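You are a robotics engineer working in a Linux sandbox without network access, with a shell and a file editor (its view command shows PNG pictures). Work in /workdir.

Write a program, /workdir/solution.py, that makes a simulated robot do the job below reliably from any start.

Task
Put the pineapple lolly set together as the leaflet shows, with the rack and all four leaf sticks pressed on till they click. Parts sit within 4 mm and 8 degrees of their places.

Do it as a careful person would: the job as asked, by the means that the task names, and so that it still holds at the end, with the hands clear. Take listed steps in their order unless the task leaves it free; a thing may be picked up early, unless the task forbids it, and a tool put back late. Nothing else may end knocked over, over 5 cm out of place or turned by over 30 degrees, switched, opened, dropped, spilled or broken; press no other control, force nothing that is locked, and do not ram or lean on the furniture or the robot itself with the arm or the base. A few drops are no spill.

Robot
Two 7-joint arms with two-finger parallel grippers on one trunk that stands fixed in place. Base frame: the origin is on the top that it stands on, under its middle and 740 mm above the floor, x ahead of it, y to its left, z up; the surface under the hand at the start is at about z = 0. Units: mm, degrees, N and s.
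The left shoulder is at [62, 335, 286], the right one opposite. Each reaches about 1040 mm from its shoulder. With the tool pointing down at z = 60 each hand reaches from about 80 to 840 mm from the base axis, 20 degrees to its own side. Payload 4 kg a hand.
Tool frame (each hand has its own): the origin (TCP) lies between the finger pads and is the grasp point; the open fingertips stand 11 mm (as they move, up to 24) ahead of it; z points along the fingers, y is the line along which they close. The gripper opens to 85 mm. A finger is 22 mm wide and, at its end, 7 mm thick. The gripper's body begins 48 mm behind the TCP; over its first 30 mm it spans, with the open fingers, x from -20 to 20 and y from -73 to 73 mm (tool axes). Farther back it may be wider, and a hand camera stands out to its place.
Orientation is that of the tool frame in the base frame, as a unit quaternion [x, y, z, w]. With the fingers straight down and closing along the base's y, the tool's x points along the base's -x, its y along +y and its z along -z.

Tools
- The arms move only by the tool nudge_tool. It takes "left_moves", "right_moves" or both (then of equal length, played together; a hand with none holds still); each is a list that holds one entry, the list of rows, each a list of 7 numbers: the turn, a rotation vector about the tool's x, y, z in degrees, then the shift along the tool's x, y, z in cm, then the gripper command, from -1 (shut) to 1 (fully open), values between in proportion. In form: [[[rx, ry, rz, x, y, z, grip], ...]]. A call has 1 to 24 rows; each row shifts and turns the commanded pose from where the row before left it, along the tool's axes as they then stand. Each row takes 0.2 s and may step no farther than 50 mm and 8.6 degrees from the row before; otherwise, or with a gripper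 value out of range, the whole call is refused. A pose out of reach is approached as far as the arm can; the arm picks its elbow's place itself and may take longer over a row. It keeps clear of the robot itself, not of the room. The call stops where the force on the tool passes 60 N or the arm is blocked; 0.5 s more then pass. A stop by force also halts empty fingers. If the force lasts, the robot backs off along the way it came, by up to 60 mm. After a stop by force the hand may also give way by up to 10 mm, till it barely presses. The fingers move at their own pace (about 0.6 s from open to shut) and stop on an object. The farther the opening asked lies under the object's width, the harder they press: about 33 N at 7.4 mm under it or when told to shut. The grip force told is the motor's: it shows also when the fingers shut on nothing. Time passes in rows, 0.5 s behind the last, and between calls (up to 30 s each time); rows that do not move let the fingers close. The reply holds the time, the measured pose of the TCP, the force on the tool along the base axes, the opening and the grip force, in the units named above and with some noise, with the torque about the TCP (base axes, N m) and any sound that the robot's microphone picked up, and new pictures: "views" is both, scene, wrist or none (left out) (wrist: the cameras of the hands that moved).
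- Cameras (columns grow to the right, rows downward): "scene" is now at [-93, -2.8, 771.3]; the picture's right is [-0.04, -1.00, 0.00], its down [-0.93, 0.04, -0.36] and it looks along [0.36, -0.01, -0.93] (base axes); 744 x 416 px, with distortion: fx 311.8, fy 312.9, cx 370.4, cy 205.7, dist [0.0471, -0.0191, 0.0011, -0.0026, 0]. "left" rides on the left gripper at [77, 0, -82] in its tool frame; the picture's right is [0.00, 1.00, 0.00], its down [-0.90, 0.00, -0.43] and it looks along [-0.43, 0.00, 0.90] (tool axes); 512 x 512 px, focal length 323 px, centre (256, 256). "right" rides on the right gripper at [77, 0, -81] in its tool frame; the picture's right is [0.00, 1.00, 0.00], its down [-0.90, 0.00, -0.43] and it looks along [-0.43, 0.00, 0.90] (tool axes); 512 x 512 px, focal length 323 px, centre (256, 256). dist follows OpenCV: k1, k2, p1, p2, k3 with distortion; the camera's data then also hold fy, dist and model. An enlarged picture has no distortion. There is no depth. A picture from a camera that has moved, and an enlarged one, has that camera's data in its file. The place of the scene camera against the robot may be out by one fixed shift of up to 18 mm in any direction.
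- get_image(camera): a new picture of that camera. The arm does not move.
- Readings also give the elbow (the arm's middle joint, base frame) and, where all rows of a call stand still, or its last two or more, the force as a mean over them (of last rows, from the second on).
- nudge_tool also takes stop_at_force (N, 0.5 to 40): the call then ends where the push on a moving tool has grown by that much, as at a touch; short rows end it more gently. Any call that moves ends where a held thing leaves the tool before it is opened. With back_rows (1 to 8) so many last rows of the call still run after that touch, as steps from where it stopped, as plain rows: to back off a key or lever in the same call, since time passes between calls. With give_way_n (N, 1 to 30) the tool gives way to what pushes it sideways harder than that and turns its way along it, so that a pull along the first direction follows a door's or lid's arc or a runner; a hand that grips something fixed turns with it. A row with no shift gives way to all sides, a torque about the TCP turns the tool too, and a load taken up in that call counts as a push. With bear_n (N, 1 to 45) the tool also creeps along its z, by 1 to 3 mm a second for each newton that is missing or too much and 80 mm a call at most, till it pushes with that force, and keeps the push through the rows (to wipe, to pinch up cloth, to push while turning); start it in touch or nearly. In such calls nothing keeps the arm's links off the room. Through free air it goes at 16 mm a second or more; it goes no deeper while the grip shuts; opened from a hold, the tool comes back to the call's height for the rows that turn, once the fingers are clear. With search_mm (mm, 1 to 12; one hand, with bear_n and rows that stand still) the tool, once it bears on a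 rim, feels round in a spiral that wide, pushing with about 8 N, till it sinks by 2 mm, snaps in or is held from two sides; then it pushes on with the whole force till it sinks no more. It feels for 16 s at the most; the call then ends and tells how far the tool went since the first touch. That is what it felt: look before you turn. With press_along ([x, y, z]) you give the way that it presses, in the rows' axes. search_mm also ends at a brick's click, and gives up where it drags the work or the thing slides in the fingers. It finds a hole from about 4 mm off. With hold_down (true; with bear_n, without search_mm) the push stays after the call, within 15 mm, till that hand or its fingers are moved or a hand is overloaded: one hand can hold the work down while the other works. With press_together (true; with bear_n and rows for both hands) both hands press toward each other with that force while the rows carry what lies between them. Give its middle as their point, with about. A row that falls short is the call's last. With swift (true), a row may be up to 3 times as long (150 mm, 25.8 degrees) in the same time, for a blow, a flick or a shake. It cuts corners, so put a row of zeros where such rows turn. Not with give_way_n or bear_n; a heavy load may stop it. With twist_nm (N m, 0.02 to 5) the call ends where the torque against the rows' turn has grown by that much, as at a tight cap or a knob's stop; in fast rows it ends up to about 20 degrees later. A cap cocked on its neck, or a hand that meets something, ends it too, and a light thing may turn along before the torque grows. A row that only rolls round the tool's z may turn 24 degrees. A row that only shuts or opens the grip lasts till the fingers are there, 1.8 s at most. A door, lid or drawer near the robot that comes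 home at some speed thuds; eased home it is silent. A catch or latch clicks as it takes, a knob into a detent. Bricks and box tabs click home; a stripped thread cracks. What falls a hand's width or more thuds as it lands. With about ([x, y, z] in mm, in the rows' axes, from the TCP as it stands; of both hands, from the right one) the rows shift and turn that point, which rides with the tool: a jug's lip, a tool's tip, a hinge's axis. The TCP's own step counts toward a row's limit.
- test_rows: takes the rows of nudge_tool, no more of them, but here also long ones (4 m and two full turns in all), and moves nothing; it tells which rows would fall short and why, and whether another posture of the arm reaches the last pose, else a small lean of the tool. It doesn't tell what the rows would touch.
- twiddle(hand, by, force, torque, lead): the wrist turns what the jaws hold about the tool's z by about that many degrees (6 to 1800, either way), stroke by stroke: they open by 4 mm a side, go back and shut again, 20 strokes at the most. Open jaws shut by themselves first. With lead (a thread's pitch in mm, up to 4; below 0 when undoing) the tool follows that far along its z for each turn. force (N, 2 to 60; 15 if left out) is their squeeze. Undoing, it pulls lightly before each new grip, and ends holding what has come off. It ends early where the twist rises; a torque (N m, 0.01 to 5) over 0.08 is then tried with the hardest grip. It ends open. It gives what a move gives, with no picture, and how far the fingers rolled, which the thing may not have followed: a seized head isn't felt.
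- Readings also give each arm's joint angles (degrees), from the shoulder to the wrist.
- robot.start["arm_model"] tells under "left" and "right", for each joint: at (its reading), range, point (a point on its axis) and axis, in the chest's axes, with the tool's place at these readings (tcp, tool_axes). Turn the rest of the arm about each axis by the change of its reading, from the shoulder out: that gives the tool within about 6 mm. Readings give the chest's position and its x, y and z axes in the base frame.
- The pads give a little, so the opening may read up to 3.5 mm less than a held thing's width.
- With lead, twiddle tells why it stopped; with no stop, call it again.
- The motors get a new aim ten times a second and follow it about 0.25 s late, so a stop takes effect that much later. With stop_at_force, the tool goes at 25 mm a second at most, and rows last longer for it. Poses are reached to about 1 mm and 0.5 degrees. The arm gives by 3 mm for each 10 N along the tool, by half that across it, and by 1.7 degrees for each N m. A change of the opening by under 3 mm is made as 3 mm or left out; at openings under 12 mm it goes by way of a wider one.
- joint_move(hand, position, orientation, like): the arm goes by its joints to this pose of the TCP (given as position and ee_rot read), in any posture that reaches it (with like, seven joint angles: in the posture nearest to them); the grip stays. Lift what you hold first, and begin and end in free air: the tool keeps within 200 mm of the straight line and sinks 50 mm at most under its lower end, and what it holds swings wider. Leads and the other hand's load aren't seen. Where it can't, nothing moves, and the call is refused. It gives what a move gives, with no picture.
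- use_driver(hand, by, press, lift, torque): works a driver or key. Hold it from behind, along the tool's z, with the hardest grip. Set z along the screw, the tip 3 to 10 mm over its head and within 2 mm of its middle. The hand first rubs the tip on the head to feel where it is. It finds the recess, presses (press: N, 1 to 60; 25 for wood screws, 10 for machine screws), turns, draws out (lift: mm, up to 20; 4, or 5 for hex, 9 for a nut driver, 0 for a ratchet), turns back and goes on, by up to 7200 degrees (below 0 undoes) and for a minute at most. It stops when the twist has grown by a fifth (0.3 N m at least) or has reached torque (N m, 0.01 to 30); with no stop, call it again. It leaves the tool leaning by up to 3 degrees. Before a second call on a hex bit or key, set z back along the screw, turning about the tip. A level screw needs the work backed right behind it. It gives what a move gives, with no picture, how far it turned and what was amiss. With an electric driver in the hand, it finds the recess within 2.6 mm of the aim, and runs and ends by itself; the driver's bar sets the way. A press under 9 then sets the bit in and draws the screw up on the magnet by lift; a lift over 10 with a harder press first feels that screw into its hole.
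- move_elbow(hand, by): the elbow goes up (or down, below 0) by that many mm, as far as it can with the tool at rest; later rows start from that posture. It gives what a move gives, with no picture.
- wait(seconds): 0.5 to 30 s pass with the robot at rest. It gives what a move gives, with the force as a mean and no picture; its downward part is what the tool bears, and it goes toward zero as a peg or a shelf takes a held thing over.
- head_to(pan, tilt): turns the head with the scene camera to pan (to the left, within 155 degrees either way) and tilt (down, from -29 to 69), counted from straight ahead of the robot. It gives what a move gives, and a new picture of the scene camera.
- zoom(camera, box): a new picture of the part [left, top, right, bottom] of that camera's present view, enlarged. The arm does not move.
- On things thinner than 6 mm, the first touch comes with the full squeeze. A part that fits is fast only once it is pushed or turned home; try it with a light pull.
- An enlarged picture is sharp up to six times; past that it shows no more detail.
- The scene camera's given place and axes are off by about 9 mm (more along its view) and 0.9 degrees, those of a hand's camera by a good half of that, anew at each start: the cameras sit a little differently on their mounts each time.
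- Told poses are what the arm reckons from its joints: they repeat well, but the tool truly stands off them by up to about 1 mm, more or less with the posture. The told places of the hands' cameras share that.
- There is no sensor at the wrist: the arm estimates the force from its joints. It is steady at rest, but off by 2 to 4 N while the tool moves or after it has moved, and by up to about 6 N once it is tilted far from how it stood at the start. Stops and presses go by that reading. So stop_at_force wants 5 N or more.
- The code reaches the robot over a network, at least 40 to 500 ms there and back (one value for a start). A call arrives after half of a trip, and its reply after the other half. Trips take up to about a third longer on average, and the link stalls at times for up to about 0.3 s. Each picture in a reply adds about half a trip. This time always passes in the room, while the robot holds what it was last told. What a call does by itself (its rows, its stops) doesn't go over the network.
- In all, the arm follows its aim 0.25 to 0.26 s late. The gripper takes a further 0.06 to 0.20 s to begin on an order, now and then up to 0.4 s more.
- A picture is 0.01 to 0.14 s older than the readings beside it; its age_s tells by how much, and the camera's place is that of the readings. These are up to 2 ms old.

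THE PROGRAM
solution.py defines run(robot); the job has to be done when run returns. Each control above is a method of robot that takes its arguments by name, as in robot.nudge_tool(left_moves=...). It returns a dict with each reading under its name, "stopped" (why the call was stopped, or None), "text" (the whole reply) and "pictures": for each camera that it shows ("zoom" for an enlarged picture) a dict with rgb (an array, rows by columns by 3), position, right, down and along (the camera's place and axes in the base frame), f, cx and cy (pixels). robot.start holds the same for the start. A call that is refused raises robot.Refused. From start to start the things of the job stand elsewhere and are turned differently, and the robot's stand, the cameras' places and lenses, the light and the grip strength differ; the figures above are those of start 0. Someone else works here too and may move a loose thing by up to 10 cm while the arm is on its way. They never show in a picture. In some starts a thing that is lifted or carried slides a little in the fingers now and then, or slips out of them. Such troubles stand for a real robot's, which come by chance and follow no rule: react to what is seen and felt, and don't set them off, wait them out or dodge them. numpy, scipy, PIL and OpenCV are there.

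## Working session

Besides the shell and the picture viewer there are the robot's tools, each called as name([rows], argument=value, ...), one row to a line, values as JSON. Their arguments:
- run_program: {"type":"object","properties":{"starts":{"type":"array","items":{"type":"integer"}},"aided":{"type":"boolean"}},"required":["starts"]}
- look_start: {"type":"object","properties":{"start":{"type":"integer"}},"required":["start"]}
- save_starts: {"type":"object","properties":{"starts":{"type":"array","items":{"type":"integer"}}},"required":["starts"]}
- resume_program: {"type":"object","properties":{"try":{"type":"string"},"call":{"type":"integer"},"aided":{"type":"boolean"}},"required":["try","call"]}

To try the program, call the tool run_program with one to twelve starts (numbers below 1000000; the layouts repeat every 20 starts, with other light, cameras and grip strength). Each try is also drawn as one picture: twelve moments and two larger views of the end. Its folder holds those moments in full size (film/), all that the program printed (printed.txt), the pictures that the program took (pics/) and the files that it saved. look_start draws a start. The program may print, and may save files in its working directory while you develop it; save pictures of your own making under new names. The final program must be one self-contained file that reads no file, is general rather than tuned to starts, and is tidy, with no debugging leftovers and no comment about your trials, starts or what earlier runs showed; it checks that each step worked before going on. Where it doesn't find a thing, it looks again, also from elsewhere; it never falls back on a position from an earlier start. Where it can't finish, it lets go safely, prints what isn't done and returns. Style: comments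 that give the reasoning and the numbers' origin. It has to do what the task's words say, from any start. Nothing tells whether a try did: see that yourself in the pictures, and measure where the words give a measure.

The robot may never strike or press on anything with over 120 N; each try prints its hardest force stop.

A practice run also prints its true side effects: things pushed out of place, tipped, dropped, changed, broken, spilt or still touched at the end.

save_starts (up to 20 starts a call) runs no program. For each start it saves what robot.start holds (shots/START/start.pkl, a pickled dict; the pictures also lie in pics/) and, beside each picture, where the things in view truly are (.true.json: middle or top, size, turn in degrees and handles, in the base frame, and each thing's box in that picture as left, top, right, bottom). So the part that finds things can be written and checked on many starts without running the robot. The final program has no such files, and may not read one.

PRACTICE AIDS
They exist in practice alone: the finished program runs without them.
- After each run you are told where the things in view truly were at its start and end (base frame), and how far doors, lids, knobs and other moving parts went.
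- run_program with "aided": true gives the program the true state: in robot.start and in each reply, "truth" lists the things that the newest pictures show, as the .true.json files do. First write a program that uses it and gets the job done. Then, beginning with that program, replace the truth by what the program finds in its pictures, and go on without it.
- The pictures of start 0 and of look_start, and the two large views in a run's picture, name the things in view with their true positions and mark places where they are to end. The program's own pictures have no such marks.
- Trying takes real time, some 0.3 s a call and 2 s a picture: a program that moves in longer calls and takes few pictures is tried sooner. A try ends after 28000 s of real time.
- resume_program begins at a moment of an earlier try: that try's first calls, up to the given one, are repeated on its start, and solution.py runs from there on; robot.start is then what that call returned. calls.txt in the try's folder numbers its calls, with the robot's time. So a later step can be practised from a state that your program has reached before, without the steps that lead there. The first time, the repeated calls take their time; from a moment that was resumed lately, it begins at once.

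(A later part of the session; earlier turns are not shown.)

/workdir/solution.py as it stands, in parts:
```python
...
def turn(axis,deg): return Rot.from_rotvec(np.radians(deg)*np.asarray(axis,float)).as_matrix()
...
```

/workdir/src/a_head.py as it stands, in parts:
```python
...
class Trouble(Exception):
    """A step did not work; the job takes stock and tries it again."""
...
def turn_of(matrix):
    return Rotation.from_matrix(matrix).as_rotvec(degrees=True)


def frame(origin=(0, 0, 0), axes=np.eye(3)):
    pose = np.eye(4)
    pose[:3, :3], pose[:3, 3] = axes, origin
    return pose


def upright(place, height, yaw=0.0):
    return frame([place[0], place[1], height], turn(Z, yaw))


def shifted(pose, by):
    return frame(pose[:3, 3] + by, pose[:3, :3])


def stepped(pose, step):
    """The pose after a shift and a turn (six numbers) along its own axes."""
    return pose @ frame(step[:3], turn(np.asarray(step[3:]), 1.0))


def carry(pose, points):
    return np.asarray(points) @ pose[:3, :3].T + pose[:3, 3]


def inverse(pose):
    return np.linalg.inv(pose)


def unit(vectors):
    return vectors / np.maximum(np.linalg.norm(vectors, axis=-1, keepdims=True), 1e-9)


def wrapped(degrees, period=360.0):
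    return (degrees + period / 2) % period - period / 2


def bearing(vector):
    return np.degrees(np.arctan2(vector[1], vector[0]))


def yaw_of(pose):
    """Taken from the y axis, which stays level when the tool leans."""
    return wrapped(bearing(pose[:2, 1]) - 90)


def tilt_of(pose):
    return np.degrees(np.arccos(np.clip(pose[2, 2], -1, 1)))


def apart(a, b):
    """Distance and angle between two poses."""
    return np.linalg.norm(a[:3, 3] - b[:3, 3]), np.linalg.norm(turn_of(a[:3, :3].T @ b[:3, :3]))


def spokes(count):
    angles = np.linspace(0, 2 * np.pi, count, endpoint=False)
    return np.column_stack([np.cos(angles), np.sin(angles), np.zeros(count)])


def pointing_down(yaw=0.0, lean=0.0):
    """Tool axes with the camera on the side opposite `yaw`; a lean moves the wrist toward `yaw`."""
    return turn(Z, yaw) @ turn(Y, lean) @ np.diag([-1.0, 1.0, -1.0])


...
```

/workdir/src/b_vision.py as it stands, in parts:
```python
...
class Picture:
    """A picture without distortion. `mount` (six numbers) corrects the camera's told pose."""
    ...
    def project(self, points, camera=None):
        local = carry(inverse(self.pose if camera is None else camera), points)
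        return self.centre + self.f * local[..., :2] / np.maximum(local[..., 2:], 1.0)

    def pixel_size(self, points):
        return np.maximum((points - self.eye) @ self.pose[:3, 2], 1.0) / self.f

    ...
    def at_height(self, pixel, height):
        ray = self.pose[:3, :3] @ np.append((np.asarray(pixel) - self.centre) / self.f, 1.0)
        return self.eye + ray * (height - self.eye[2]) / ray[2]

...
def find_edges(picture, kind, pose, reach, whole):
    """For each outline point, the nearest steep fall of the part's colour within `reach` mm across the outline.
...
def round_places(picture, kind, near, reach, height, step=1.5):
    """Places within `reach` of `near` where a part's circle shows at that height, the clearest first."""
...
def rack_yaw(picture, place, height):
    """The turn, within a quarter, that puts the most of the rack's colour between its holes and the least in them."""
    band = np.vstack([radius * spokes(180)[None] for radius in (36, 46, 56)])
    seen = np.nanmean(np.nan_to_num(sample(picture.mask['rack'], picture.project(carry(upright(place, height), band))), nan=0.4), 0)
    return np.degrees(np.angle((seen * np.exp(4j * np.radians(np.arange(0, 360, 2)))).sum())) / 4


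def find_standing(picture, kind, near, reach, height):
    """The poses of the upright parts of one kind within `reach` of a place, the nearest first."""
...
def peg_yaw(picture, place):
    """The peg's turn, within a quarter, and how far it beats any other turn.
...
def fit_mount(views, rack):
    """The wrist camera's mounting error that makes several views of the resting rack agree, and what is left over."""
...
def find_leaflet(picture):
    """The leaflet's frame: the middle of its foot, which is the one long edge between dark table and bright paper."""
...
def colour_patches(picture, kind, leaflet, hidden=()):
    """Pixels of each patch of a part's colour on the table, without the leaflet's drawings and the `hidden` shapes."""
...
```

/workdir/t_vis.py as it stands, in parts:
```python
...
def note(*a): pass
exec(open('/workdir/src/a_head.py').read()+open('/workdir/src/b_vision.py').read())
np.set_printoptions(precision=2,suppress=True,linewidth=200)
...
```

```bash
cd /workdir/src; cat > c_arm.py <<'E'


# ---------------------------------------------------------------- the arms

def fingertip(opening):
    """How far the tips stand ahead of the TCP: 11 when open and 24 when shut, on an arc."""
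    return 24 - 13 * (opening / 85) ** 2.4


def hand_shape(opening):
    """Points throughout the fingers, their links, the gripper, the wrist and the camera (tool frame)."""
    half = opening / 2
    boxes = [(-11, 11, half, half + 8, 0, fingertip(opening)), (-11, 11, half, half + 14, -20, 0),
             (-18, 18, half, half + 30, -48, -22), (-20, 20, 0, max(half + 31, 63), -78, -48),
             (-42, 42, 0, 42, -220, -80), (50, 95, 0, 47, -110, -72)]
    points = []
    for box in boxes:
        axes = [np.linspace(low, high, int(np.ceil((high - low) / 14)) + 1) for low, high in np.reshape(box, (3, 2))]
        points.append(np.stack(np.meshgrid(*axes), -1).reshape(-1, 3))
    points = np.vstack(points)
    return np.vstack([points, points * [1, -1, 1]])


class Chain:
    """One arm's kinematics. The two arms mirror each other, and read alike in mirrored postures."""

    def __init__(self, start, side):
        model, chest = start['arm_model'][side], frame(start['chest position'], np.array(start['chest axes']).T)
        self.sign = 1 if side == 'left' else -1
        self.at, self.limits = np.array(model['at']), np.array(model['range'])
        self.points, self.axes = carry(chest, model['point']), unit(np.array(model['axis']) @ chest[:3, :3].T)
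        self.tool = chest @ frame(model['tcp'], Rotation.from_matrix(np.array(model['tool_axes']).T).as_matrix())
        self.shoulder = self.points[1]

    def forward(self, joints):
        """The tool's pose, and how it changes with each joint (turns weighed as over a lever of 200 mm)."""
        turns = Rotation.from_rotvec(self.axes * (joints - self.at)[:, None], degrees=True).as_matrix()
        moved, points, axes = np.eye(4), [], []
        for matrix, point, axis in zip(turns, self.points, self.axes):
            points.append(carry(moved, point))
            axes.append(moved[:3, :3] @ axis)
            moved = moved @ frame(point - matrix @ point, matrix)
        pose, axes = moved @ self.tool, np.array(axes)
        return pose, np.radians(np.vstack([np.cross(axes, pose[:3, 3] - points).T, 200 * axes.T]))

    def heading(self, point):
        return bearing(np.asarray(point[:2]) - self.shoulder[:2])

    def solve(self, pose, swivel):
        """The joints for a pose with the elbow up and the third joint at `swivel` (below 0: elbow outward)."""
        heading = self.heading(pose[:3, 3] - WRIST_TO_TCP * pose[:3, 2])
        joints = np.array([-self.sign * heading, 25, swivel, 110, 0, 50, 180 - self.sign * (yaw_of(pose) - heading) % 360])
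        free = [0, 1, 3, 4, 5, 6]
        for _ in range(25):
            reached, slopes = self.forward(joints)
            error = np.append(pose[:3, 3] - reached[:3, 3], 200 * np.radians(turn_of(pose[:3, :3] @ reached[:3, :3].T)))
            if np.linalg.norm(error) < 0.5:
                return wrapped(joints)
            slopes = slopes[:, free]
            change = np.linalg.solve(slopes.T @ slopes + 0.01 * np.eye(6), slopes.T @ error)
            joints[free] += change * min(1, 20 / abs(change).max())
        return None

    def posture(self, pose):
        """Joints for the pose with room to spare, the elbow as upright as may be (a wall is near); or None.

        The last joint ends just where the camera faces the shoulder, and swinging the elbow out eases it.
        """
        # With the elbow at its ends the wrist is 243 and 735 from the shoulder.
        if not 252 < np.linalg.norm(pose[:3, 3] - WRIST_TO_TCP * pose[:3, 2] - self.shoulder) < 700:
            return None
        spare = np.array([10, 10, 10, 2.5, 15, 8, 14])
        for swivel in (-5, -15, -25, -35):
            joints = self.solve(pose, swivel)
            if joints is not None and joints[6] > -60 and joints[5] > 8 and (abs(joints - self.limits.mean(1)) < np.ptp(self.limits, axis=1) / 2 - spare).all():
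                return joints
        return None

    def route(self, start, goal, depth=2):
        """Postures to pass through, so that the tool keeps near its straight line while the joints run evenly."""
        middle = (start + goal) / 2
        wanted = (self.forward(start)[0][:3, 3] + self.forward(goal)[0][:3, 3]) / 2
        off = wanted - self.forward(middle)[0][:3, 3]
        if depth == 0 or (abs(off[2]) < 22 and np.linalg.norm(off) < 60):
            return [goal]
        for _ in range(4):
            reached, slopes = self.forward(middle)
            middle = middle + np.linalg.pinv(slopes[:5]) @ np.append(wanted - reached[:3, 3], [0, 0])
            middle = middle.clip(self.limits[:, 0] + 3, self.limits[:, 1] - 3)
        return self.route(start, middle, depth - 1) + self.route(middle, goal, depth - 1)


class Hand:
    """One arm with its gripper and camera."""

    def __init__(self, robot, side):
        self.robot, self.side = robot, side
        self.chain = Chain(robot.start, side)
        self.reply = robot.start
        self.aim = self.pose  # rows count from the commanded pose, which the measured one misses by half a millimetre
        self.opening = self.width
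        self.mount = None
        self.parked = False

    @property
    def pose(self):
        return frame(self.reply[self.side + '_position'], Rotation.from_quat(self.reply[self.side + '_ee_rot']).as_matrix())

    @property
    def width(self):
        return self.reply[self.side + '_width']

    def look(self, at=None, span=None):
        """A picture; enlarged to `span` mm around the point `at` if that is given."""
        mount = np.zeros(6) if self.mount is None else self.mount
        picture = Picture(self.robot.get_image(camera=self.side)['pictures'][self.side], mount)
        return picture if at is None else self.closer(picture, at, span)

    def closer(self, picture, at, span):
        half = int(np.clip(span / 2 / picture.pixel_size(at), 43, 250))  # 43: six times, past which nothing is gained
        left, top = (int(value) for value in np.clip(picture.project(at) - half, 0, picture.size - 2 * half))
        reply = self.robot.zoom(camera=self.side, box=[left, top, left + 2 * half, top + 2 * half])
        return Picture(reply['pictures']['zoom'], self.mount)

    def play(self, rows, **options):
        grip = float(np.clip(self.opening / 42.5 - 1, -1, 1))
        self.parked = False
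        try:
            self.reply = self.robot.nudge_tool(**{self.side + '_moves': [[[*map(float, row), grip] for row in rows]]}, **options)
        except self.robot.Refused as refusal:
            raise Trouble(f'the {self.side} arm refused a move: {refusal}') from None
        note_reply(self)

    def advance(self, goal, step=30.0, force=None):
        """Go straight toward a pose, by `step` mm a row. Returns why it stopped short (or None) and if it clicked."""
        clicked = False
        while True:
            start = self.aim
            way, spin = goal[:3, 3] - start[:3, 3], turn_of(start[:3, :3].T @ goal[:3, :3])
            count = max(1, int(np.ceil(max(np.linalg.norm(way) / step, np.linalg.norm(spin) / 8))))
            now = min(count, 24)
            rows = [[*spin / count, *(start[:3, :3] @ turn(spin, i / count)).T @ way / count / 10] for i in range(now)]
            self.play(rows, **({'stop_at_force': force} if force else {}))
            clicked |= any(line.startswith('heard') and ('snap' in line or 'click' in line)
                           for line in self.reply['text'].splitlines())
            self.aim = frame(start[:3, 3] + way * now / count, start[:3, :3] @ turn(spin, now / count))
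            if self.reply['stopped']:
                self.aim = self.pose
            if self.reply['stopped'] or now == count:
                return self.reply['stopped'], clicked

    def move(self, goal, step=30.0, within=2.0):
        """Go to a pose through free air, and make sure of being there."""
        for attempt in range(4):
            stopped, _ = self.advance(goal, step)
            if stopped:
                raise Trouble(f'the {self.side} arm was {stopped}')
            distance, angle = apart(self.pose, goal)
            if distance < within and angle < 1.5:
                return
            if attempt == 0 and distance > 1.5:  # the arm may still have been on its way
                self.play([np.zeros(6)])
                distance, angle = apart(self.pose, goal)
                if distance < within and angle < 1.5:
                    return
            self.aim = self.pose
        if distance > max(within, 2.0) or angle > 1.5:
            raise Trouble(f'the {self.side} arm fell short by {distance:.0f} mm')

    def rise(self, height=TRAVEL_HEIGHT, step=30.0):
        if self.pose[2, 3] < height - 3:
            self.move(shifted(self.aim, (height - self.aim[2, 3]) * Z), step, within=6)

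    def swing(self, goal):
        """Go by the joints to a pose high above the table, which also puts the elbow where it was planned."""
        joints = self.chain.posture(goal)
        if joints is None:
            raise Trouble(f'the {self.side} arm has no posture for {goal[:3, 3].round()}')
        for like in self.chain.route(np.array(self.reply[self.side + '_joint angles']), joints):
            pose = goal if like is joints else self.chain.forward(like)[0]
            self.parked = False
            try:
                self.reply = self.robot.joint_move(hand=self.side, position=pose[:3, 3].tolist(), like=like.tolist(),
                                                   orientation=Rotation.from_matrix(pose[:3, :3]).as_quat().tolist())
            except self.robot.Refused as refusal:
                raise Trouble(f'the {self.side} arm refused a move: {refusal}') from None
            note_reply(self)
            self.aim = self.pose if self.reply['stopped'] else pose
            if self.reply['stopped']:
                raise Trouble(f'the {self.side} arm was {self.reply["stopped"]}')

    def grip(self, opening):
        self.opening = opening
        self.play([np.zeros(6)])
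E
cat > d_job.py <<'E'


# ---------------------------------------------------------------- the job

OPEN = {'rack': 50.0, 'mould': 60.0, 'stick': 48.0}  # the jaws as they come down round a part
LEANS = {'rack': (0, 10, 20, 28), 'mould': (0, 15, 25, 33, 40), 'stick': (0, 10, 20, 28)}
ENTRY = {'rack': PEG_TOP - SHOULDER_TOP, 'mould': SEATED['rack'] - FOOT_TOP, 'stick': 7.0}  # first touch to seat


def grasp(kind, part, lean):
    """The tool's pose that takes a part: jaws along the part's y axis, leaning about it."""
    tip = fingertip(GRIP_WIDTH[kind]) * np.cos(np.radians(lean)) + 11 * abs(np.sin(np.radians(lean)))
    # The tips stop 2 short of the rack's disc or the cap's dome, and 20 below a mould's rim, which is 11 over the rack.
    height = tip + {'rack': 2.0, 'mould': -20.0, 'stick': CAP_DOME + 1.5}[kind]
    return part @ frame(height * Z, pointing_down(0, lean))


def view_pose(point, axes, distance, row=0.0):
    """The tool's pose with these axes that has `point` at that distance from the camera, `row` degrees above its axis."""
    pitch = np.radians(25.5 - row)  # the camera sits at (77, 0, -82) and looks 25.5 degrees toward the fingers
    return frame(point - axes @ (np.array([77, 0, -82]) + distance * np.array([-np.sin(pitch), 0, np.cos(pitch)])), axes)


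class Job:
    def __init__(self, robot):
        self.robot = robot
        self.hands = {side: Hand(robot, side) for side in ('left', 'right')}
        self.stand = self.leaflet = None
        self.head_shift = np.zeros(3)  # what the head camera's places need to agree with the wrist camera's
        self.loose = {'rack': [], 'mould': [], 'stick': []}
        self.holders = []
        self.rack_on = False
        self.slots = [None] * 4  # what each hole has got: None, 'mould' or 'stick'

    # ---- room to move

    def slot_place(self, slot):
        return carry(self.stand, HOLES[slot])[:2]

    def obstacles(self, but=None):
        """Everything on the table as upright cylinders (x, y, radius, top), except what stands at `but`."""
        things = [(*self.stand[:2, 3], STAND_RADIUS, SEATED['rack'] if self.rack_on else FOOT_TOP)]
        things += [(*place, HOLDER_RADIUS, HOLDER_TOP) for place in self.holders]
        parts = [(kind, place, WAITING[kind]) for kind, places in self.loose.items() for place in places]
        parts += [(kind, self.slot_place(slot), SEATED[kind]) for slot, kind in enumerate(self.slots) if kind]
        parts.append(('hub', self.stand[:2, 3], PEG_TOP))
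        for kind, place, height in parts:
            if but is None or np.linalg.norm(place - but[:2]) > 15:
                shapes = {'rack': [(RACK_RADIUS, 0), (HUB_RADIUS, HUB_HEIGHT)], 'mould': [(RIM_RADIUS, 0)],
                          'stick': [(CAP_RADIUS, CAP_DOME), (CROWN_RADIUS, CROWN_HEIGHT)], 'hub': [(HUB_RADIUS, 0)]}[kind]
                things += [(*place, radius, height + top) for radius, top in shapes]
        # The robot's own mast and the columns that carry its shoulders.
        things += [(0, 0, 60, 900)] + [(*hand.chain.points[0, :2], 50, 330) for hand in self.hands.values()]
        return np.array(things)

    def clearance(self, points, but=None):
        things = self.obstacles(but)
        beside = np.linalg.norm(points[:, None, :2] - things[:, :2], axis=2) - things[:, 2]
        gap = np.maximum(beside, points[:, 2:] - things[:, 3]).min()
        local = carry(inverse(self.leaflet), points)
        sheet = np.maximum.reduce([local @ unit(np.array([-LEAFLET_TOP, 0, LEAFLET_DEPTH])) - 10,
                                   abs(local[:, 1]) - LEAFLET_HALF - 15])
        return min(gap, sheet.min())

    def yaws(self, hand, place):
        """Tool yaws at a place, the easiest for the wrist first."""
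        return [hand.chain.heading(place) + hand.chain.sign * off for off in (45, 60, 30, 75, 90, 18, 105, 120, 135, 150, 165)]

    def hands_for(self, place):
        return sorted(self.hands.values(), key=lambda hand: -hand.chain.sign * (place[1] - self.stand[1, 3]))

    def other(self, hand):
        return self.hands['right' if hand.side == 'left' else 'left']

    def park(self, hand):
        """Out of the other hand's way and the head's view. The right hand stays near its shoulder's line: a wall is close."""
        if hand.parked:
            return
        middle = 0.0 if self.stand is None else self.stand[1, 3]
        side = max(middle + 390, 400) if hand.side == 'left' else np.clip(middle - 380, -400, -325)
        hand.rise()
        hand.swing(frame([360, side, PARK_HEIGHT], pointing_down(hand.chain.heading([360, side]) + 45 * hand.chain.sign)))
        hand.parked = True

    # ---- finding things

    def survey(self):
        """With the arms aside, find the stand, the leaflet and the loose parts with the head camera."""
        for hand in sorted(self.hands.values(), key=lambda hand: hand.pose[2, 3]):
            self.park(hand)
        data = self.robot.head_to(pan=8, tilt=63)['pictures']['scene']
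        wide = Picture(data)
        middle = wide.project(np.array([290.0, 50.0, 30.0]))
        half = wide.size * 0.29  # some 1200 by 650 of the table, which is nearly all of it
        box = [int(value) for value in (*(middle - half).clip(0), *np.minimum(middle + half, wide.size))]
        picture = Picture(self.robot.zoom(camera='scene', box=box)['pictures']['zoom'])
        picture.pose = shifted(picture.pose, self.head_shift)
        self.leaflet = find_leaflet(picture)
        kind = 'rack' if self.rack_on else 'stand'
        places = round_places(picture, kind, np.array([290.0, 50.0]), 330, SEATED.get(kind, FOOT_TOP), step=2.5)
        if places and (self.stand is None or np.linalg.norm(places[0] - self.stand[:2, 3]) > 20):
            self.stand = upright(places[0], FOOT_TOP, 0 if self.stand is None else yaw_of(self.stand))
        if self.stand is None:
            raise Trouble('the stand is not in sight')
        for kind in self.loose:
            height = WAITING[kind] + {'rack': 0, 'mould': -30, 'stick': 8}[kind]
            places = [picture.at_height(patch.mean(0), height)[:2] for patch in colour_patches(picture, kind, self.leaflet)]
            self.loose[kind] = [place for place in places if np.linalg.norm(place - self.stand[:2, 3]) > STAND_RADIUS + 5]
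        self.holders = self.holders or list(self.loose['stick'])
        note('survey', self.stand, self.leaflet, self.loose)

    def go_to_see(self, hand, point, distance, row=12.0, lean=0.0, yaws=None):
        """Bring the camera over a point, with the hand above everything on the table."""
        for extra in (0, 40, 80):
            for yaw in yaws or self.yaws(hand, point):
                pose = view_pose(point, pointing_down(yaw, lean), distance + extra, row)
                pose[2, 3] = max(pose[2, 3], TALLEST + 40)
                if self.clearance(carry(pose, hand_shape(85))) > 15 and hand.chain.posture(pose) is not None:
                    self.park(self.other(hand))
                    hand.rise(min(pose[2, 3], TRAVEL_HEIGHT))
                    hand.swing(pose)
                    return True
        return False

    def calibrate(self, hand, place, height):
        """Find how the wrist camera sits on its mount, from views of the rack with the hand turned, raised and leant."""
        views, rack = [], None
        for off, distance, row, lean in ((35, 240, 8, 0), (35, 310, 8, 0), (100, 250, 12, 0), (165, 260, 8, 0), (45, 250, 12, 22)):
            yaws = [hand.chain.heading(place) + hand.chain.sign * (off + more) for more in (0, 20, -20, 40)]
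            if not self.go_to_see(hand, np.append(place, height), distance, row, lean, yaws):
                continue
            picture = hand.look()
            places = round_places(picture, 'rack', place, 50 if views else 130, height)
            if not places:
                raise Trouble('the rack is not where it was seen')
            guess = upright(places[0], height, rack_yaw(picture, places[0], height))
            if views:
                guess = upright(places[0], height, yaw_of(rack) + wrapped(yaw_of(guess) - yaw_of(rack), 90))
            pose, support = fit([picture], 'rack', guess, (10, 10, 15, 2, 2, 10), reaches=(8, 6, 4, 2, 1))
            note('calibrate', pose, support)
            if support > 0.4:
                views.append((picture, find_edges(picture, 'rack', pose, 1.0, False)))
                rack = upright(pose[:2, 3], height, yaw_of(pose))
                place = rack[:2, 3]
        if len(views) < 4:
            raise Trouble('too few clear views of the rack')
        mount, rack, left_over = fit_mount(views, rack)
        note('mount', hand.side, mount, rack, left_over)
        if left_over > 1.2:  # pixels
            raise Trouble('the rack did not keep still between the views')
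        hand.mount = mount
        return rack

    def measure_stand(self, hand):
        """The bare stand's place and the turn of its peg, from two sides that must agree."""
        seen = []
        for off in (40, 95, 150, 65):
            yaws = [hand.chain.heading(self.stand[:2, 3]) + hand.chain.sign * (off + more) for more in (0, 15, -15)]
            if not self.go_to_see(hand, np.append(self.stand[:2, 3], 50), 205, 2, yaws=yaws):
                continue
            picture = hand.look()
            found = find_standing(picture, 'stand', self.stand[:2, 3], 120, FOOT_TOP)
            if not found:
                raise Trouble('the stand is not where it was seen')
            place = found[0][:2, 3]
            yaw, lead = peg_yaw(hand.closer(picture, np.append(place, 57), 50), place)
            note('peg', found[0], yaw, lead)
            self.stand = upright(place, FOOT_TOP, yaw)
            for earlier in seen:
                difference = wrapped(yaw_of(earlier) - yaw, 90)
                if abs(difference) < 2.5 and apart(earlier, self.stand)[0] < 3:
                    self.stand = upright(place, FOOT_TOP, yaw + difference / 2)
                    return
            seen.append(self.stand)
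        raise Trouble('the turn of the peg is not clear')

    # ---- taking a part

    def seat(self, kind, slot):
        return np.append(self.stand[:2, 3] if kind == 'rack' else self.slot_place(slot), SEATED[kind])

    def look_pose(self, kind, held, target):
        """Where the hand waits with its part above the other things, and its camera sees the seat past that part."""
        pose = shifted(target @ inverse(held), (self.carry_height(kind) - target[2, 3]) * Z)
        # A held rack fills the picture from 25 degrees above its axis down, a mould or stick from about the axis.
        point, row = {'rack': (np.append(self.stand[:2, 3], PEG_TOP), 30), 'stick': (target[:3, 3], 9),
                      'mould': (np.append(self.stand[:2, 3], SEATED['rack']), 17)}[kind]
        near, far = (view_pose(point, pose[:3, :3], distance, row)[:3, 3] for distance in (0, 1))
        return frame(near + (far - near) * (pose[2, 3] - near[2]) / (far - near)[2], pose[:3, :3])

    def carry_height(self, kind):
        """The height of a part's origin that takes its lower end over what stands on the table."""
        return BELOW[kind] + (TALLEST if 'stick' in self.slots else WAITING['stick'] + CROWN_HEIGHT) + 15

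    def plan_place(self, hand, kind, held, slot):
        """The part's pose in its seat, turned so that the arm reaches it and the fingers find room; or None."""
        seat, shape = self.seat(kind, slot), hand_shape(GRIP_WIDTH[kind] + 12)
        yaws = self.yaws(hand, seat)
        if kind == 'rack':
            twist = yaw_of(inverse(held))
            yaws = [yaw - twist + wrapped(yaw_of(self.stand) - yaw + twist, 90) for yaw in yaws]
        for room in (5, 1):
            for yaw in yaws:
                target = frame(seat, turn(Z, yaw))
                poses = [target @ inverse(held), self.look_pose(kind, held, target)]
                load = carry(poses[1] @ held, {'rack': RACK_RADIUS}.get(kind, CAP_RADIUS) * spokes(12) - BELOW[kind] * Z)
                if (self.clearance(carry(poses[0], shape), but=seat) > room
                        and self.clearance(np.vstack([carry(poses[1], shape), load])) > room
                        and all(hand.chain.posture(pose) is not None for pose in poses)):
                    return target
        return None

    def plan_grasp(self, kind, part, slot):
        """The hand, the part's frame and the lean for taking it: the least lean that reaches both it and its seat."""
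        shape = hand_shape(OPEN[kind])
        for room in (10, 3):
            for hand in self.hands_for(part[:2, 3]):
                for lean in LEANS[kind]:
                    for yaw in self.yaws(hand, part[:2, 3]):
                        pose = grasp(kind, frame(part[:3, 3], turn(Z, yaw)), lean)
                        if (self.clearance(carry(pose, shape), but=part[:2, 3]) > room
                                and hand.chain.posture(pose) is not None
                                and hand.chain.posture(shifted(pose, 100 * Z)) is not None):
                            held = inverse(pose) @ (part if kind == 'rack' else frame(part[:3, 3], turn(Z, yaw)))
                            if self.plan_place(hand, kind, held, slot) is not None:
                                return hand, yaw, lean
                            if kind != 'rack':
                                break
        raise Trouble(f'no hand can take the {kind} at {part[:2, 3].round()}')

    def see_standing(self, hand, kind, near, reach):
        found = find_standing(hand.look(), kind, near, reach, WAITING[kind])
        found = [pose for pose in found if np.linalg.norm(pose[:2, 3] - self.stand[:2, 3]) > STAND_RADIUS]
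        if not found:
            raise Trouble(f'the {kind} is not where it was seen')
        return found[0]

    def take(self, kind, index, slot):
        """Pick up a loose part. Returns the hand and the part's pose in the tool frame."""
        part = upright(self.loose[kind][index], WAITING[kind])
        plan = None
        for _ in range(4):
            # A first look from high up: the head's places are out by up to 30, and the part may have been moved.
            hand, yaw, lean = self.plan_grasp(kind, part, slot)
            above = grasp(kind, upright(part[:2, 3], WAITING[kind], yaw), lean)
            above[2, 3] = max(above[2, 3] + 80, TALLEST + 40)
            if plan and plan[0] is hand and apart(plan[1], above)[0] < 40 and apart(plan[1], above)[1] < 30:
                break
            self.park(self.other(hand))
            hand.rise(above[2, 3])
            hand.swing(above)
            plan = hand, above
            part = self.see_standing(hand, kind, part[:2, 3], 120)
            self.loose[kind][index] = part[:2, 3]
        hand.opening = OPEN[kind]
        for _ in range(3):
            # The last look, with the tips just over the part.
            pose = grasp(kind, frame(part[:3, 3], turn(Z, yaw)), lean)
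            hand.move(shifted(pose, (ABOVE[kind] + 32 - (pose[2, 3] - part[2, 3])) * Z))
            earlier, part = part, self.see_standing(hand, kind, part[:2, 3], 25)
            if apart(earlier, part)[0] < 3:
                break
        taken = frame(part[:3, 3], turn(Z, yaw))
        pose = grasp(kind, taken, lean)
        stopped, _ = hand.advance(pose, 5, force=7)
        if stopped and hand.pose[2, 3] > pose[2, 3] + 3:
            raise Trouble(f'the fingers met something on their way down to the {kind}')
        hand.grip(0)
        self.check_hold(hand, kind)
        del self.loose[kind][index]
        return hand, inverse(hand.pose) @ (part if kind == 'rack' else taken)

    def check_hold(self, hand, kind):
        if abs(hand.width - GRIP_WIDTH[kind]) > 7:
            raise Trouble(f'the {kind} is not in the fingers (they read {hand.width:.0f} mm)')

    def see_held(self, hand, kind, held, picture):
        """How the part sits in the fingers now. It can slide along the pads and swivel between them."""
        self.check_hold(hand, kind)
        best = None, 0.0
        for slide, swivel in ((0, 0), (-6, 0), (-12, 0), (0, -12), (0, 12), (-8, -20), (-8, 20)):
            guess = stepped(hand.pose @ held, [0, 0, slide, 0, swivel, 0])
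            slack = (6, 6, 6, 8, 8, 8) if kind == 'rack' else (6, 2, 6, 1, 10, 0.01)
            pose, support = fit([picture], kind, guess, slack, reaches=(6, 4, 2.5, 1.5, 1), whole=True)
            note('held', kind, inverse(hand.pose) @ pose, pose, support)
            if support > best[1]:
                best = pose, support
            if best[1] > 0.45:
                break
        if best[1] < 0.2:
            raise Trouble(f'the {kind} is not to be made out in the fingers')
        return inverse(hand.pose) @ best[0]

    # ---- putting it in

    def see_set(self, picture, reach=110):
        """Bring the stand's pose up to date from the rack on it."""
        found = find_standing(picture, 'rack', self.stand[:2, 3], reach, SEATED['rack'])
        if not found:
            pose, support = fit([picture], 'rack', upright(self.stand[:2, 3], SEATED['rack'], yaw_of(self.stand)), RACK_FLAT)
            note('set', pose, support)
            if support < 0.2:
                raise Trouble('the set is not where it was')
            found = [pose]
        self.stand = upright(found[0][:2, 3], FOOT_TOP, yaw_of(self.stand) + wrapped(yaw_of(found[0]) - yaw_of(self.stand), 90))
        return found[0]

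    def see_seat(self, hand, kind, slot, picture):
        """Where the part's origin has to go, from this picture."""
        if kind == 'rack':
            pose, support = fit([picture], 'stand', self.stand, STANDING)
            note('seat', pose, support, peg_yaw(hand.closer(picture, np.append(pose[:2, 3], 57), 50), pose[:2, 3]))
            if support < 0.2 or apart(pose, self.stand)[0] > 3:
                raise Trouble('the stand is not where it was')
            self.stand = upright(pose[:2, 3], FOOT_TOP, yaw_of(self.stand))
            return self.seat(kind, slot)
        self.see_set(picture)
        if kind == 'mould':
            return self.seat(kind, slot)
        found = find_standing(picture, 'mould', self.slot_place(slot), 10, SEATED['mould'])
        if not found:
            raise Trouble('the mould for the stick is not open to view')
        return np.append(found[0][:2, 3], SEATED[kind])

    def put(self, hand, kind, held, slot):
        part = hand.pose @ held
        hand.move(shifted(hand.aim, (self.carry_height(kind) - part[2, 3]) * Z), step=20)
        target = self.plan_place(hand, kind, held, slot)
        if target is None:
            raise Trouble(f'the {hand.side} hand does not reach the seat of the {kind}')
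        hand.move(self.look_pose(kind, held, target))
        picture = hand.look()
        held = self.see_held(hand, kind, held, picture)
        target[:3, 3] = self.see_seat(hand, kind, slot, picture)
        hand.move(shifted(target, (self.carry_height(kind) - target[2, 3]) * Z) @ inverse(held))
        hover = shifted(target, (ENTRY[kind] + 8 + (MOULD_LENGTH - ENTRY[kind] if kind == 'mould' else 0)) * Z)
        for _ in range(3):
            hand.move(hover @ inverse(held), step=20, within=0.8)
            held = self.see_held(hand, kind, held, hand.look())
            distance, angle = apart(hand.pose @ held, hover)
            note('hover', distance, angle)
            if distance < 1.2 and angle < 2:
                break
        home = target @ inverse(held)
        if kind == 'mould':
            hand.advance(shifted(home, 6 * Z), 5, force=6)
            hand.advance(shifted(home, -3 * Z), 1.5, force=5)
            left = (hand.pose @ held)[2, 3] - target[2, 3]
            note('left', left)
            if left > 4:
                raise Trouble('the mould did not go down into its hole')
        else:
            _, clicked = hand.advance(shifted(home, 4 * Z), 3, force=6)
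            for force in (8, 13, 18):
                if clicked:
                    break
                _, clicked = hand.advance(shifted(home, -8 * Z), 1, force=force)
            note('left', (hand.pose @ held)[2, 3] - target[2, 3], clicked)
            if not clicked:
                raise Trouble(f'the {kind} did not click')
        hand.grip(GRIP_WIDTH[kind] + 13)
        hand.rise()

    # ---- the whole

    def run(self):
        self.survey()
        left, right = self.hands['left'], self.hands['right']
        rough = self.stand[:2, 3].copy()
        rack = self.calibrate(left, self.loose['rack'][0], WAITING['rack'])
        self.measure_stand(left)
        self.head_shift[:2] = (self.stand[:2, 3] - rough + rack[:2, 3] - self.loose['rack'][0]) / 2
        self.leaflet = shifted(self.leaflet, self.head_shift)
        self.holders = [place + self.head_shift[:2] for place in self.holders]
        self.loose = {kind: [place + self.head_shift[:2] for place in places] for kind, places in self.loose.items()}
        hand, held = self.take('rack', 0, None)
        self.put(hand, 'rack', held, None)
        self.rack_on = True
        self.calibrate(right, self.stand[:2, 3], SEATED['rack'])
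        order = sorted(range(4), key=lambda slot: -self.slot_place(slot)[1])
        for kind in ('mould', 'stick'):
            for slot in order:
                places = self.loose[kind]
                index = max(range(len(places)), key=lambda i: places[i][1])
                hand, held = self.take(kind, index, slot)
                self.put(hand, kind, held, slot)
                self.slots[slot] = kind
        for hand in self.hands.values():
            self.park(hand)


def run(robot):
    Job(robot).run()
E
cat > z_dev.py <<'E'


# ---- development only
import time as _time
np.set_printoptions(precision=2, suppress=True, linewidth=250)
_S = {'truth': None, 'n': 0}
def _fmt(a):
    if isinstance(a, np.ndarray) and a.shape == (4, 4): return f"<{a[:3,3]} y{yaw_of(a):.1f} t{tilt_of(a):.1f}>"
    if isinstance(a, (float, np.floating)): return f"{a:.2f}"
    if isinstance(a, dict): return ' '.join(f"{k}:{_fmt(v)}" for k, v in a.items())
    if isinstance(a, (list, tuple)): return '[' + ' '.join(_fmt(v) for v in a) + ']'
    return str(a)
def note(*a):
    extra = ''
    poses = [p for p in a if isinstance(p, np.ndarray) and p.shape == (4, 4)]
    if _S['truth'] and poses and a[0] in ('held', 'standing', 'peg', 'seat', 'mount', 'lying'):
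        name = {'rack': 'lolly rack', 'mould': 'lolly mould', 'stick': 'leaf stick'}.get(a[1] if isinstance(a[1], str) else '', 'lolly rack' if a[0] == 'mount' else 'lolly stand')
        c = [t for t in _S['truth'] if t['name'] == name]
        if c:
            mid = carry(poses[-1], {'lolly rack': 7, 'lolly mould': -36, 'leaf stick': -10.5, 'lolly stand': 26.5}[name] * Z)
            t = min(c, key=lambda t: np.linalg.norm(mid - t['centre']))
            extra = f"ERR {(mid - t['centre']).round(1)} true yaw {wrapped(t['yaw'], 90)} tilt {t['tilt']}"
    print(f"#{_S['n']}", *[_fmt(x) for x in a], extra)
def note_reply(hand):
    r = hand.reply; s = hand.side
    extra = [t[:90] for t in r['text'].split('\n') if not t.startswith(('left_', 'right_', 'clock', 'chest', 'head', 'left joints', 'right joints', 'stops so'))]
    print(f"  .{_S['n']} {s[0]} t{r['clock']} {r[s+'_position']} y{yaw_of(hand.pose):.0f} q{np.round(r[s+'_joint angles']).astype(int).tolist()} e{np.round(r[s+'_elbow']).astype(int).tolist()} F{r[s+'_force']} w{r[s+'_width']}", *extra)
class _Spy:
    def __init__(s, robot): s._r = robot; s.start = robot.start; s.Refused = robot.Refused
    def __getattr__(s, name):
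        def call(**kw):
            _S['n'] += 1
            r = getattr(s._r, name)(**kw)
            if r.get('truth') and r.get('pictures'): _S['truth'] = r['truth']
            r.pop('truth', None)
            return r
        return call
_run = run
def run(robot):
    t = _time.time()
    try: _run(_Spy(robot))
    finally:
        log = f'real {_time.time() - t:.0f} s cpu {_time.process_time():.0f}'; print(log)
E
cat > ../build.py <<'E'
import sys,re
src=''.join(open(f'/workdir/src/{f}.py').read() for f in ('a_head','b_vision','c_arm','d_job'))
if 'final' in sys.argv:
    src=re.sub(r'^ *note(_reply)?\(.*\n','',src,flags=re.M)
else:
    src+=open('/workdir/src/z_dev.py').read()
    for f in sys.argv[1:]: src+=open(f).read()
compile(src,'s','exec'); open('/workdir/solution.py','w').write(src)
E
cd ..; python3 build.py
```

```text
(no output)
```

run_program(starts=[9], aided=true)

```text
start 9: the program crashed; ended at 73 s after 41 calls; force stops 0; side effects: lolly rack is still touched; picture: runs/010_start9/film.png
truly, at the start (base frame, mm): lolly stand middle [274.0, 7.0, 35.0], turned -94.0 degrees; lolly mould middle [178.0, 267.0, 40.0], turned -92.0 degrees; lolly mould middle [174.0, 177.0, 40.0], turned -92.0 degrees; lolly mould middle [180.0, -177.0, 40.0], turned -90.0 degrees; lolly mould middle [179.0, -267.0, 40.0], turned -90.0 degrees; lolly rack middle [308.0, 217.0, 16.0], turned -77.0 degrees; leaf stick middle [360.0, -163.0, 56.0], turned -90.0 degrees; leaf stick middle [359.0, -283.0, 56.0], turned -90.0 degrees; leaf stick middle [282.0, -163.0, 56.0], turned -90.0 degrees; leaf stick middle [281.0, -283.0, 56.0], turned -90.0 degrees; leaflet middle [536.0, -10.0, 133.0], turned -89.0 degrees; baking tray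 middle [270.0, -222.0, 29.0], turned -90.0 degrees
truly, at the end (base frame, mm): lolly stand middle [274.0, 7.0, 35.0], turned -94.0 degrees; lolly mould middle [178.0, 267.0, 40.0], turned -92.0 degrees; lolly mould middle [174.0, 177.0, 40.0], turned -92.0 degrees; lolly mould middle [180.0, -177.0, 40.0], turned -90.0 degrees; lolly mould middle [179.0, -267.0, 40.0], turned -90.0 degrees; lolly rack middle [275.0, 6.0, 80.0], turned -96.0 degrees; leaf stick middle [360.0, -163.0, 56.0], turned -90.0 degrees; leaf stick middle [359.0, -283.0, 56.0], turned -90.0 degrees; leaf stick middle [282.0, -163.0, 56.0], turned -90.0 degrees; leaf stick middle [281.0, -283.0, 56.0], turned -90.0 degrees; baking tray middle [266.0, 218.0, 6.0], turned -92.0 degrees; baking tray middle [270.0, -222.0, 29.0], turned -90.0 degrees; leaflet middle [536.0, -10.0, 133.0], turned -89.0 degrees
 652] F[-1.0, -1.4, 0.7] w50.5
  .30 l t55.5 [308.2, 216.9, 35.9] y19 q[22, 30, -3, 138, 6, 13, 130] e[253, 257, 652] F[-0.9, -1.5, 0.0] w25.5
  .31 l t57.4 [307.8, 217.0, 152.4] y19 q[17, 10, -8, 130, 2, 40, 134] e[128, 315, 701] F[-0.1, 0.3, -0.8] w25.5
  .32 l t59.9 [364.5, 6.7, 152.2] y1 q[37, 29, -14, 100, 9, 52, 125] e[226, 213, 654] F[-1.0, 1.3, -0.5] w25.5
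#33 held rack <[ 0.67  0.71 25.4 ] y6.2 t179.7> <[363.88   7.45 126.8 ] y-5.5 t0.2> 0.74 ERR [-0.1 -0.5  1.8] true yaw -6.0 tilt 0
#34 seat <[274.26   6.06   9.52] y84.6 t0.0> 0.53 [81.46 2.08] ERR [ 0.3 -0.9  1. ] true yaw -4.0 tilt 0
  .35 l t62.2 [274.5, 5.6, 152.3] y1 q[45, 23, -15, 110, 8, 48, 115] e[179, 218, 674] F[-2.6, -0.9, -0.1] w25.5
  .36 l t63.5 [275.2, 5.2, 107.8] y1 q[46, 28, -14, 113, 10, 40, 113] e[200, 193, 658] F[-1.4, -0.8, -0.2] w25.5
#37 held rack <[ 0.63  0.63 25.1 ] y6.3 t179.7> <[274.61   5.87  82.7 ] y-5.5 t0.2> 0.73 ERR [-0.4 -0.1  1.7] true yaw -6.0 tilt 0
#37 hover 0.50 0.28 
  .38 l t65.8 [275.2, 5.4, 100.0] y1 q[46, 29, -14, 114, 11, 39, 112] e[204, 188, 655] F[-1.8, 0.5, 0.4] w25.5 stopped in row 5 (left hand): the force on the tool changed by as much as was asked; the c
  .39 l t67.7 [275.3, 5.3, 100.2] y1 q[46, 29, -14, 114, 11, 39, 112] e[204, 188, 655] F[-1.6, 0.4, 0.7] w25.5 stopped in row 6 (left hand): the force on the tool changed by as much as was asked; the c
  .40 l t69.9 [275.3, 5.4, 100.1] y1 q[46, 29, -14, 114, 11, 38, 112] e[204, 189, 655] F[-2.0, 0.2, 0.7] w25.5 stopped in row 7 (left hand): the force on the tool changed by as much as was asked; the c
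  .41 l t72.7 [275.2, 5.3, 99.9] y1 q[46, 29, -14, 114, 11, 38, 112] e[205, 189, 655] F[-2.6, 0.2, 0.9] w25.5 stopped in row 10 (left hand): the force on the tool changed by as much as was asked; the 
#41 left 25.80 False 
real 28 s cpu 2
Traceback (most recent call last):
  File "solution.py", line 1066, in run
    try: _run(_Spy(robot))
         ~~~~^^^^^^^^^^^^^
  File "solution.py", line 1025, in run
    Job(robot).run()
    ~~~~~~~~~~~~~~^^
  File "solution.py", line 1009, in run
    self.put(hand, 'rack', held, None)
    ~~~~~~~~^^^^^^^^^^^^^^^^^^^^^^^^^^
  File "solution.py", line 992, in put
    raise Trouble(f'the {kind} did not click')
<run_path>.Trouble: the rack did not click
```

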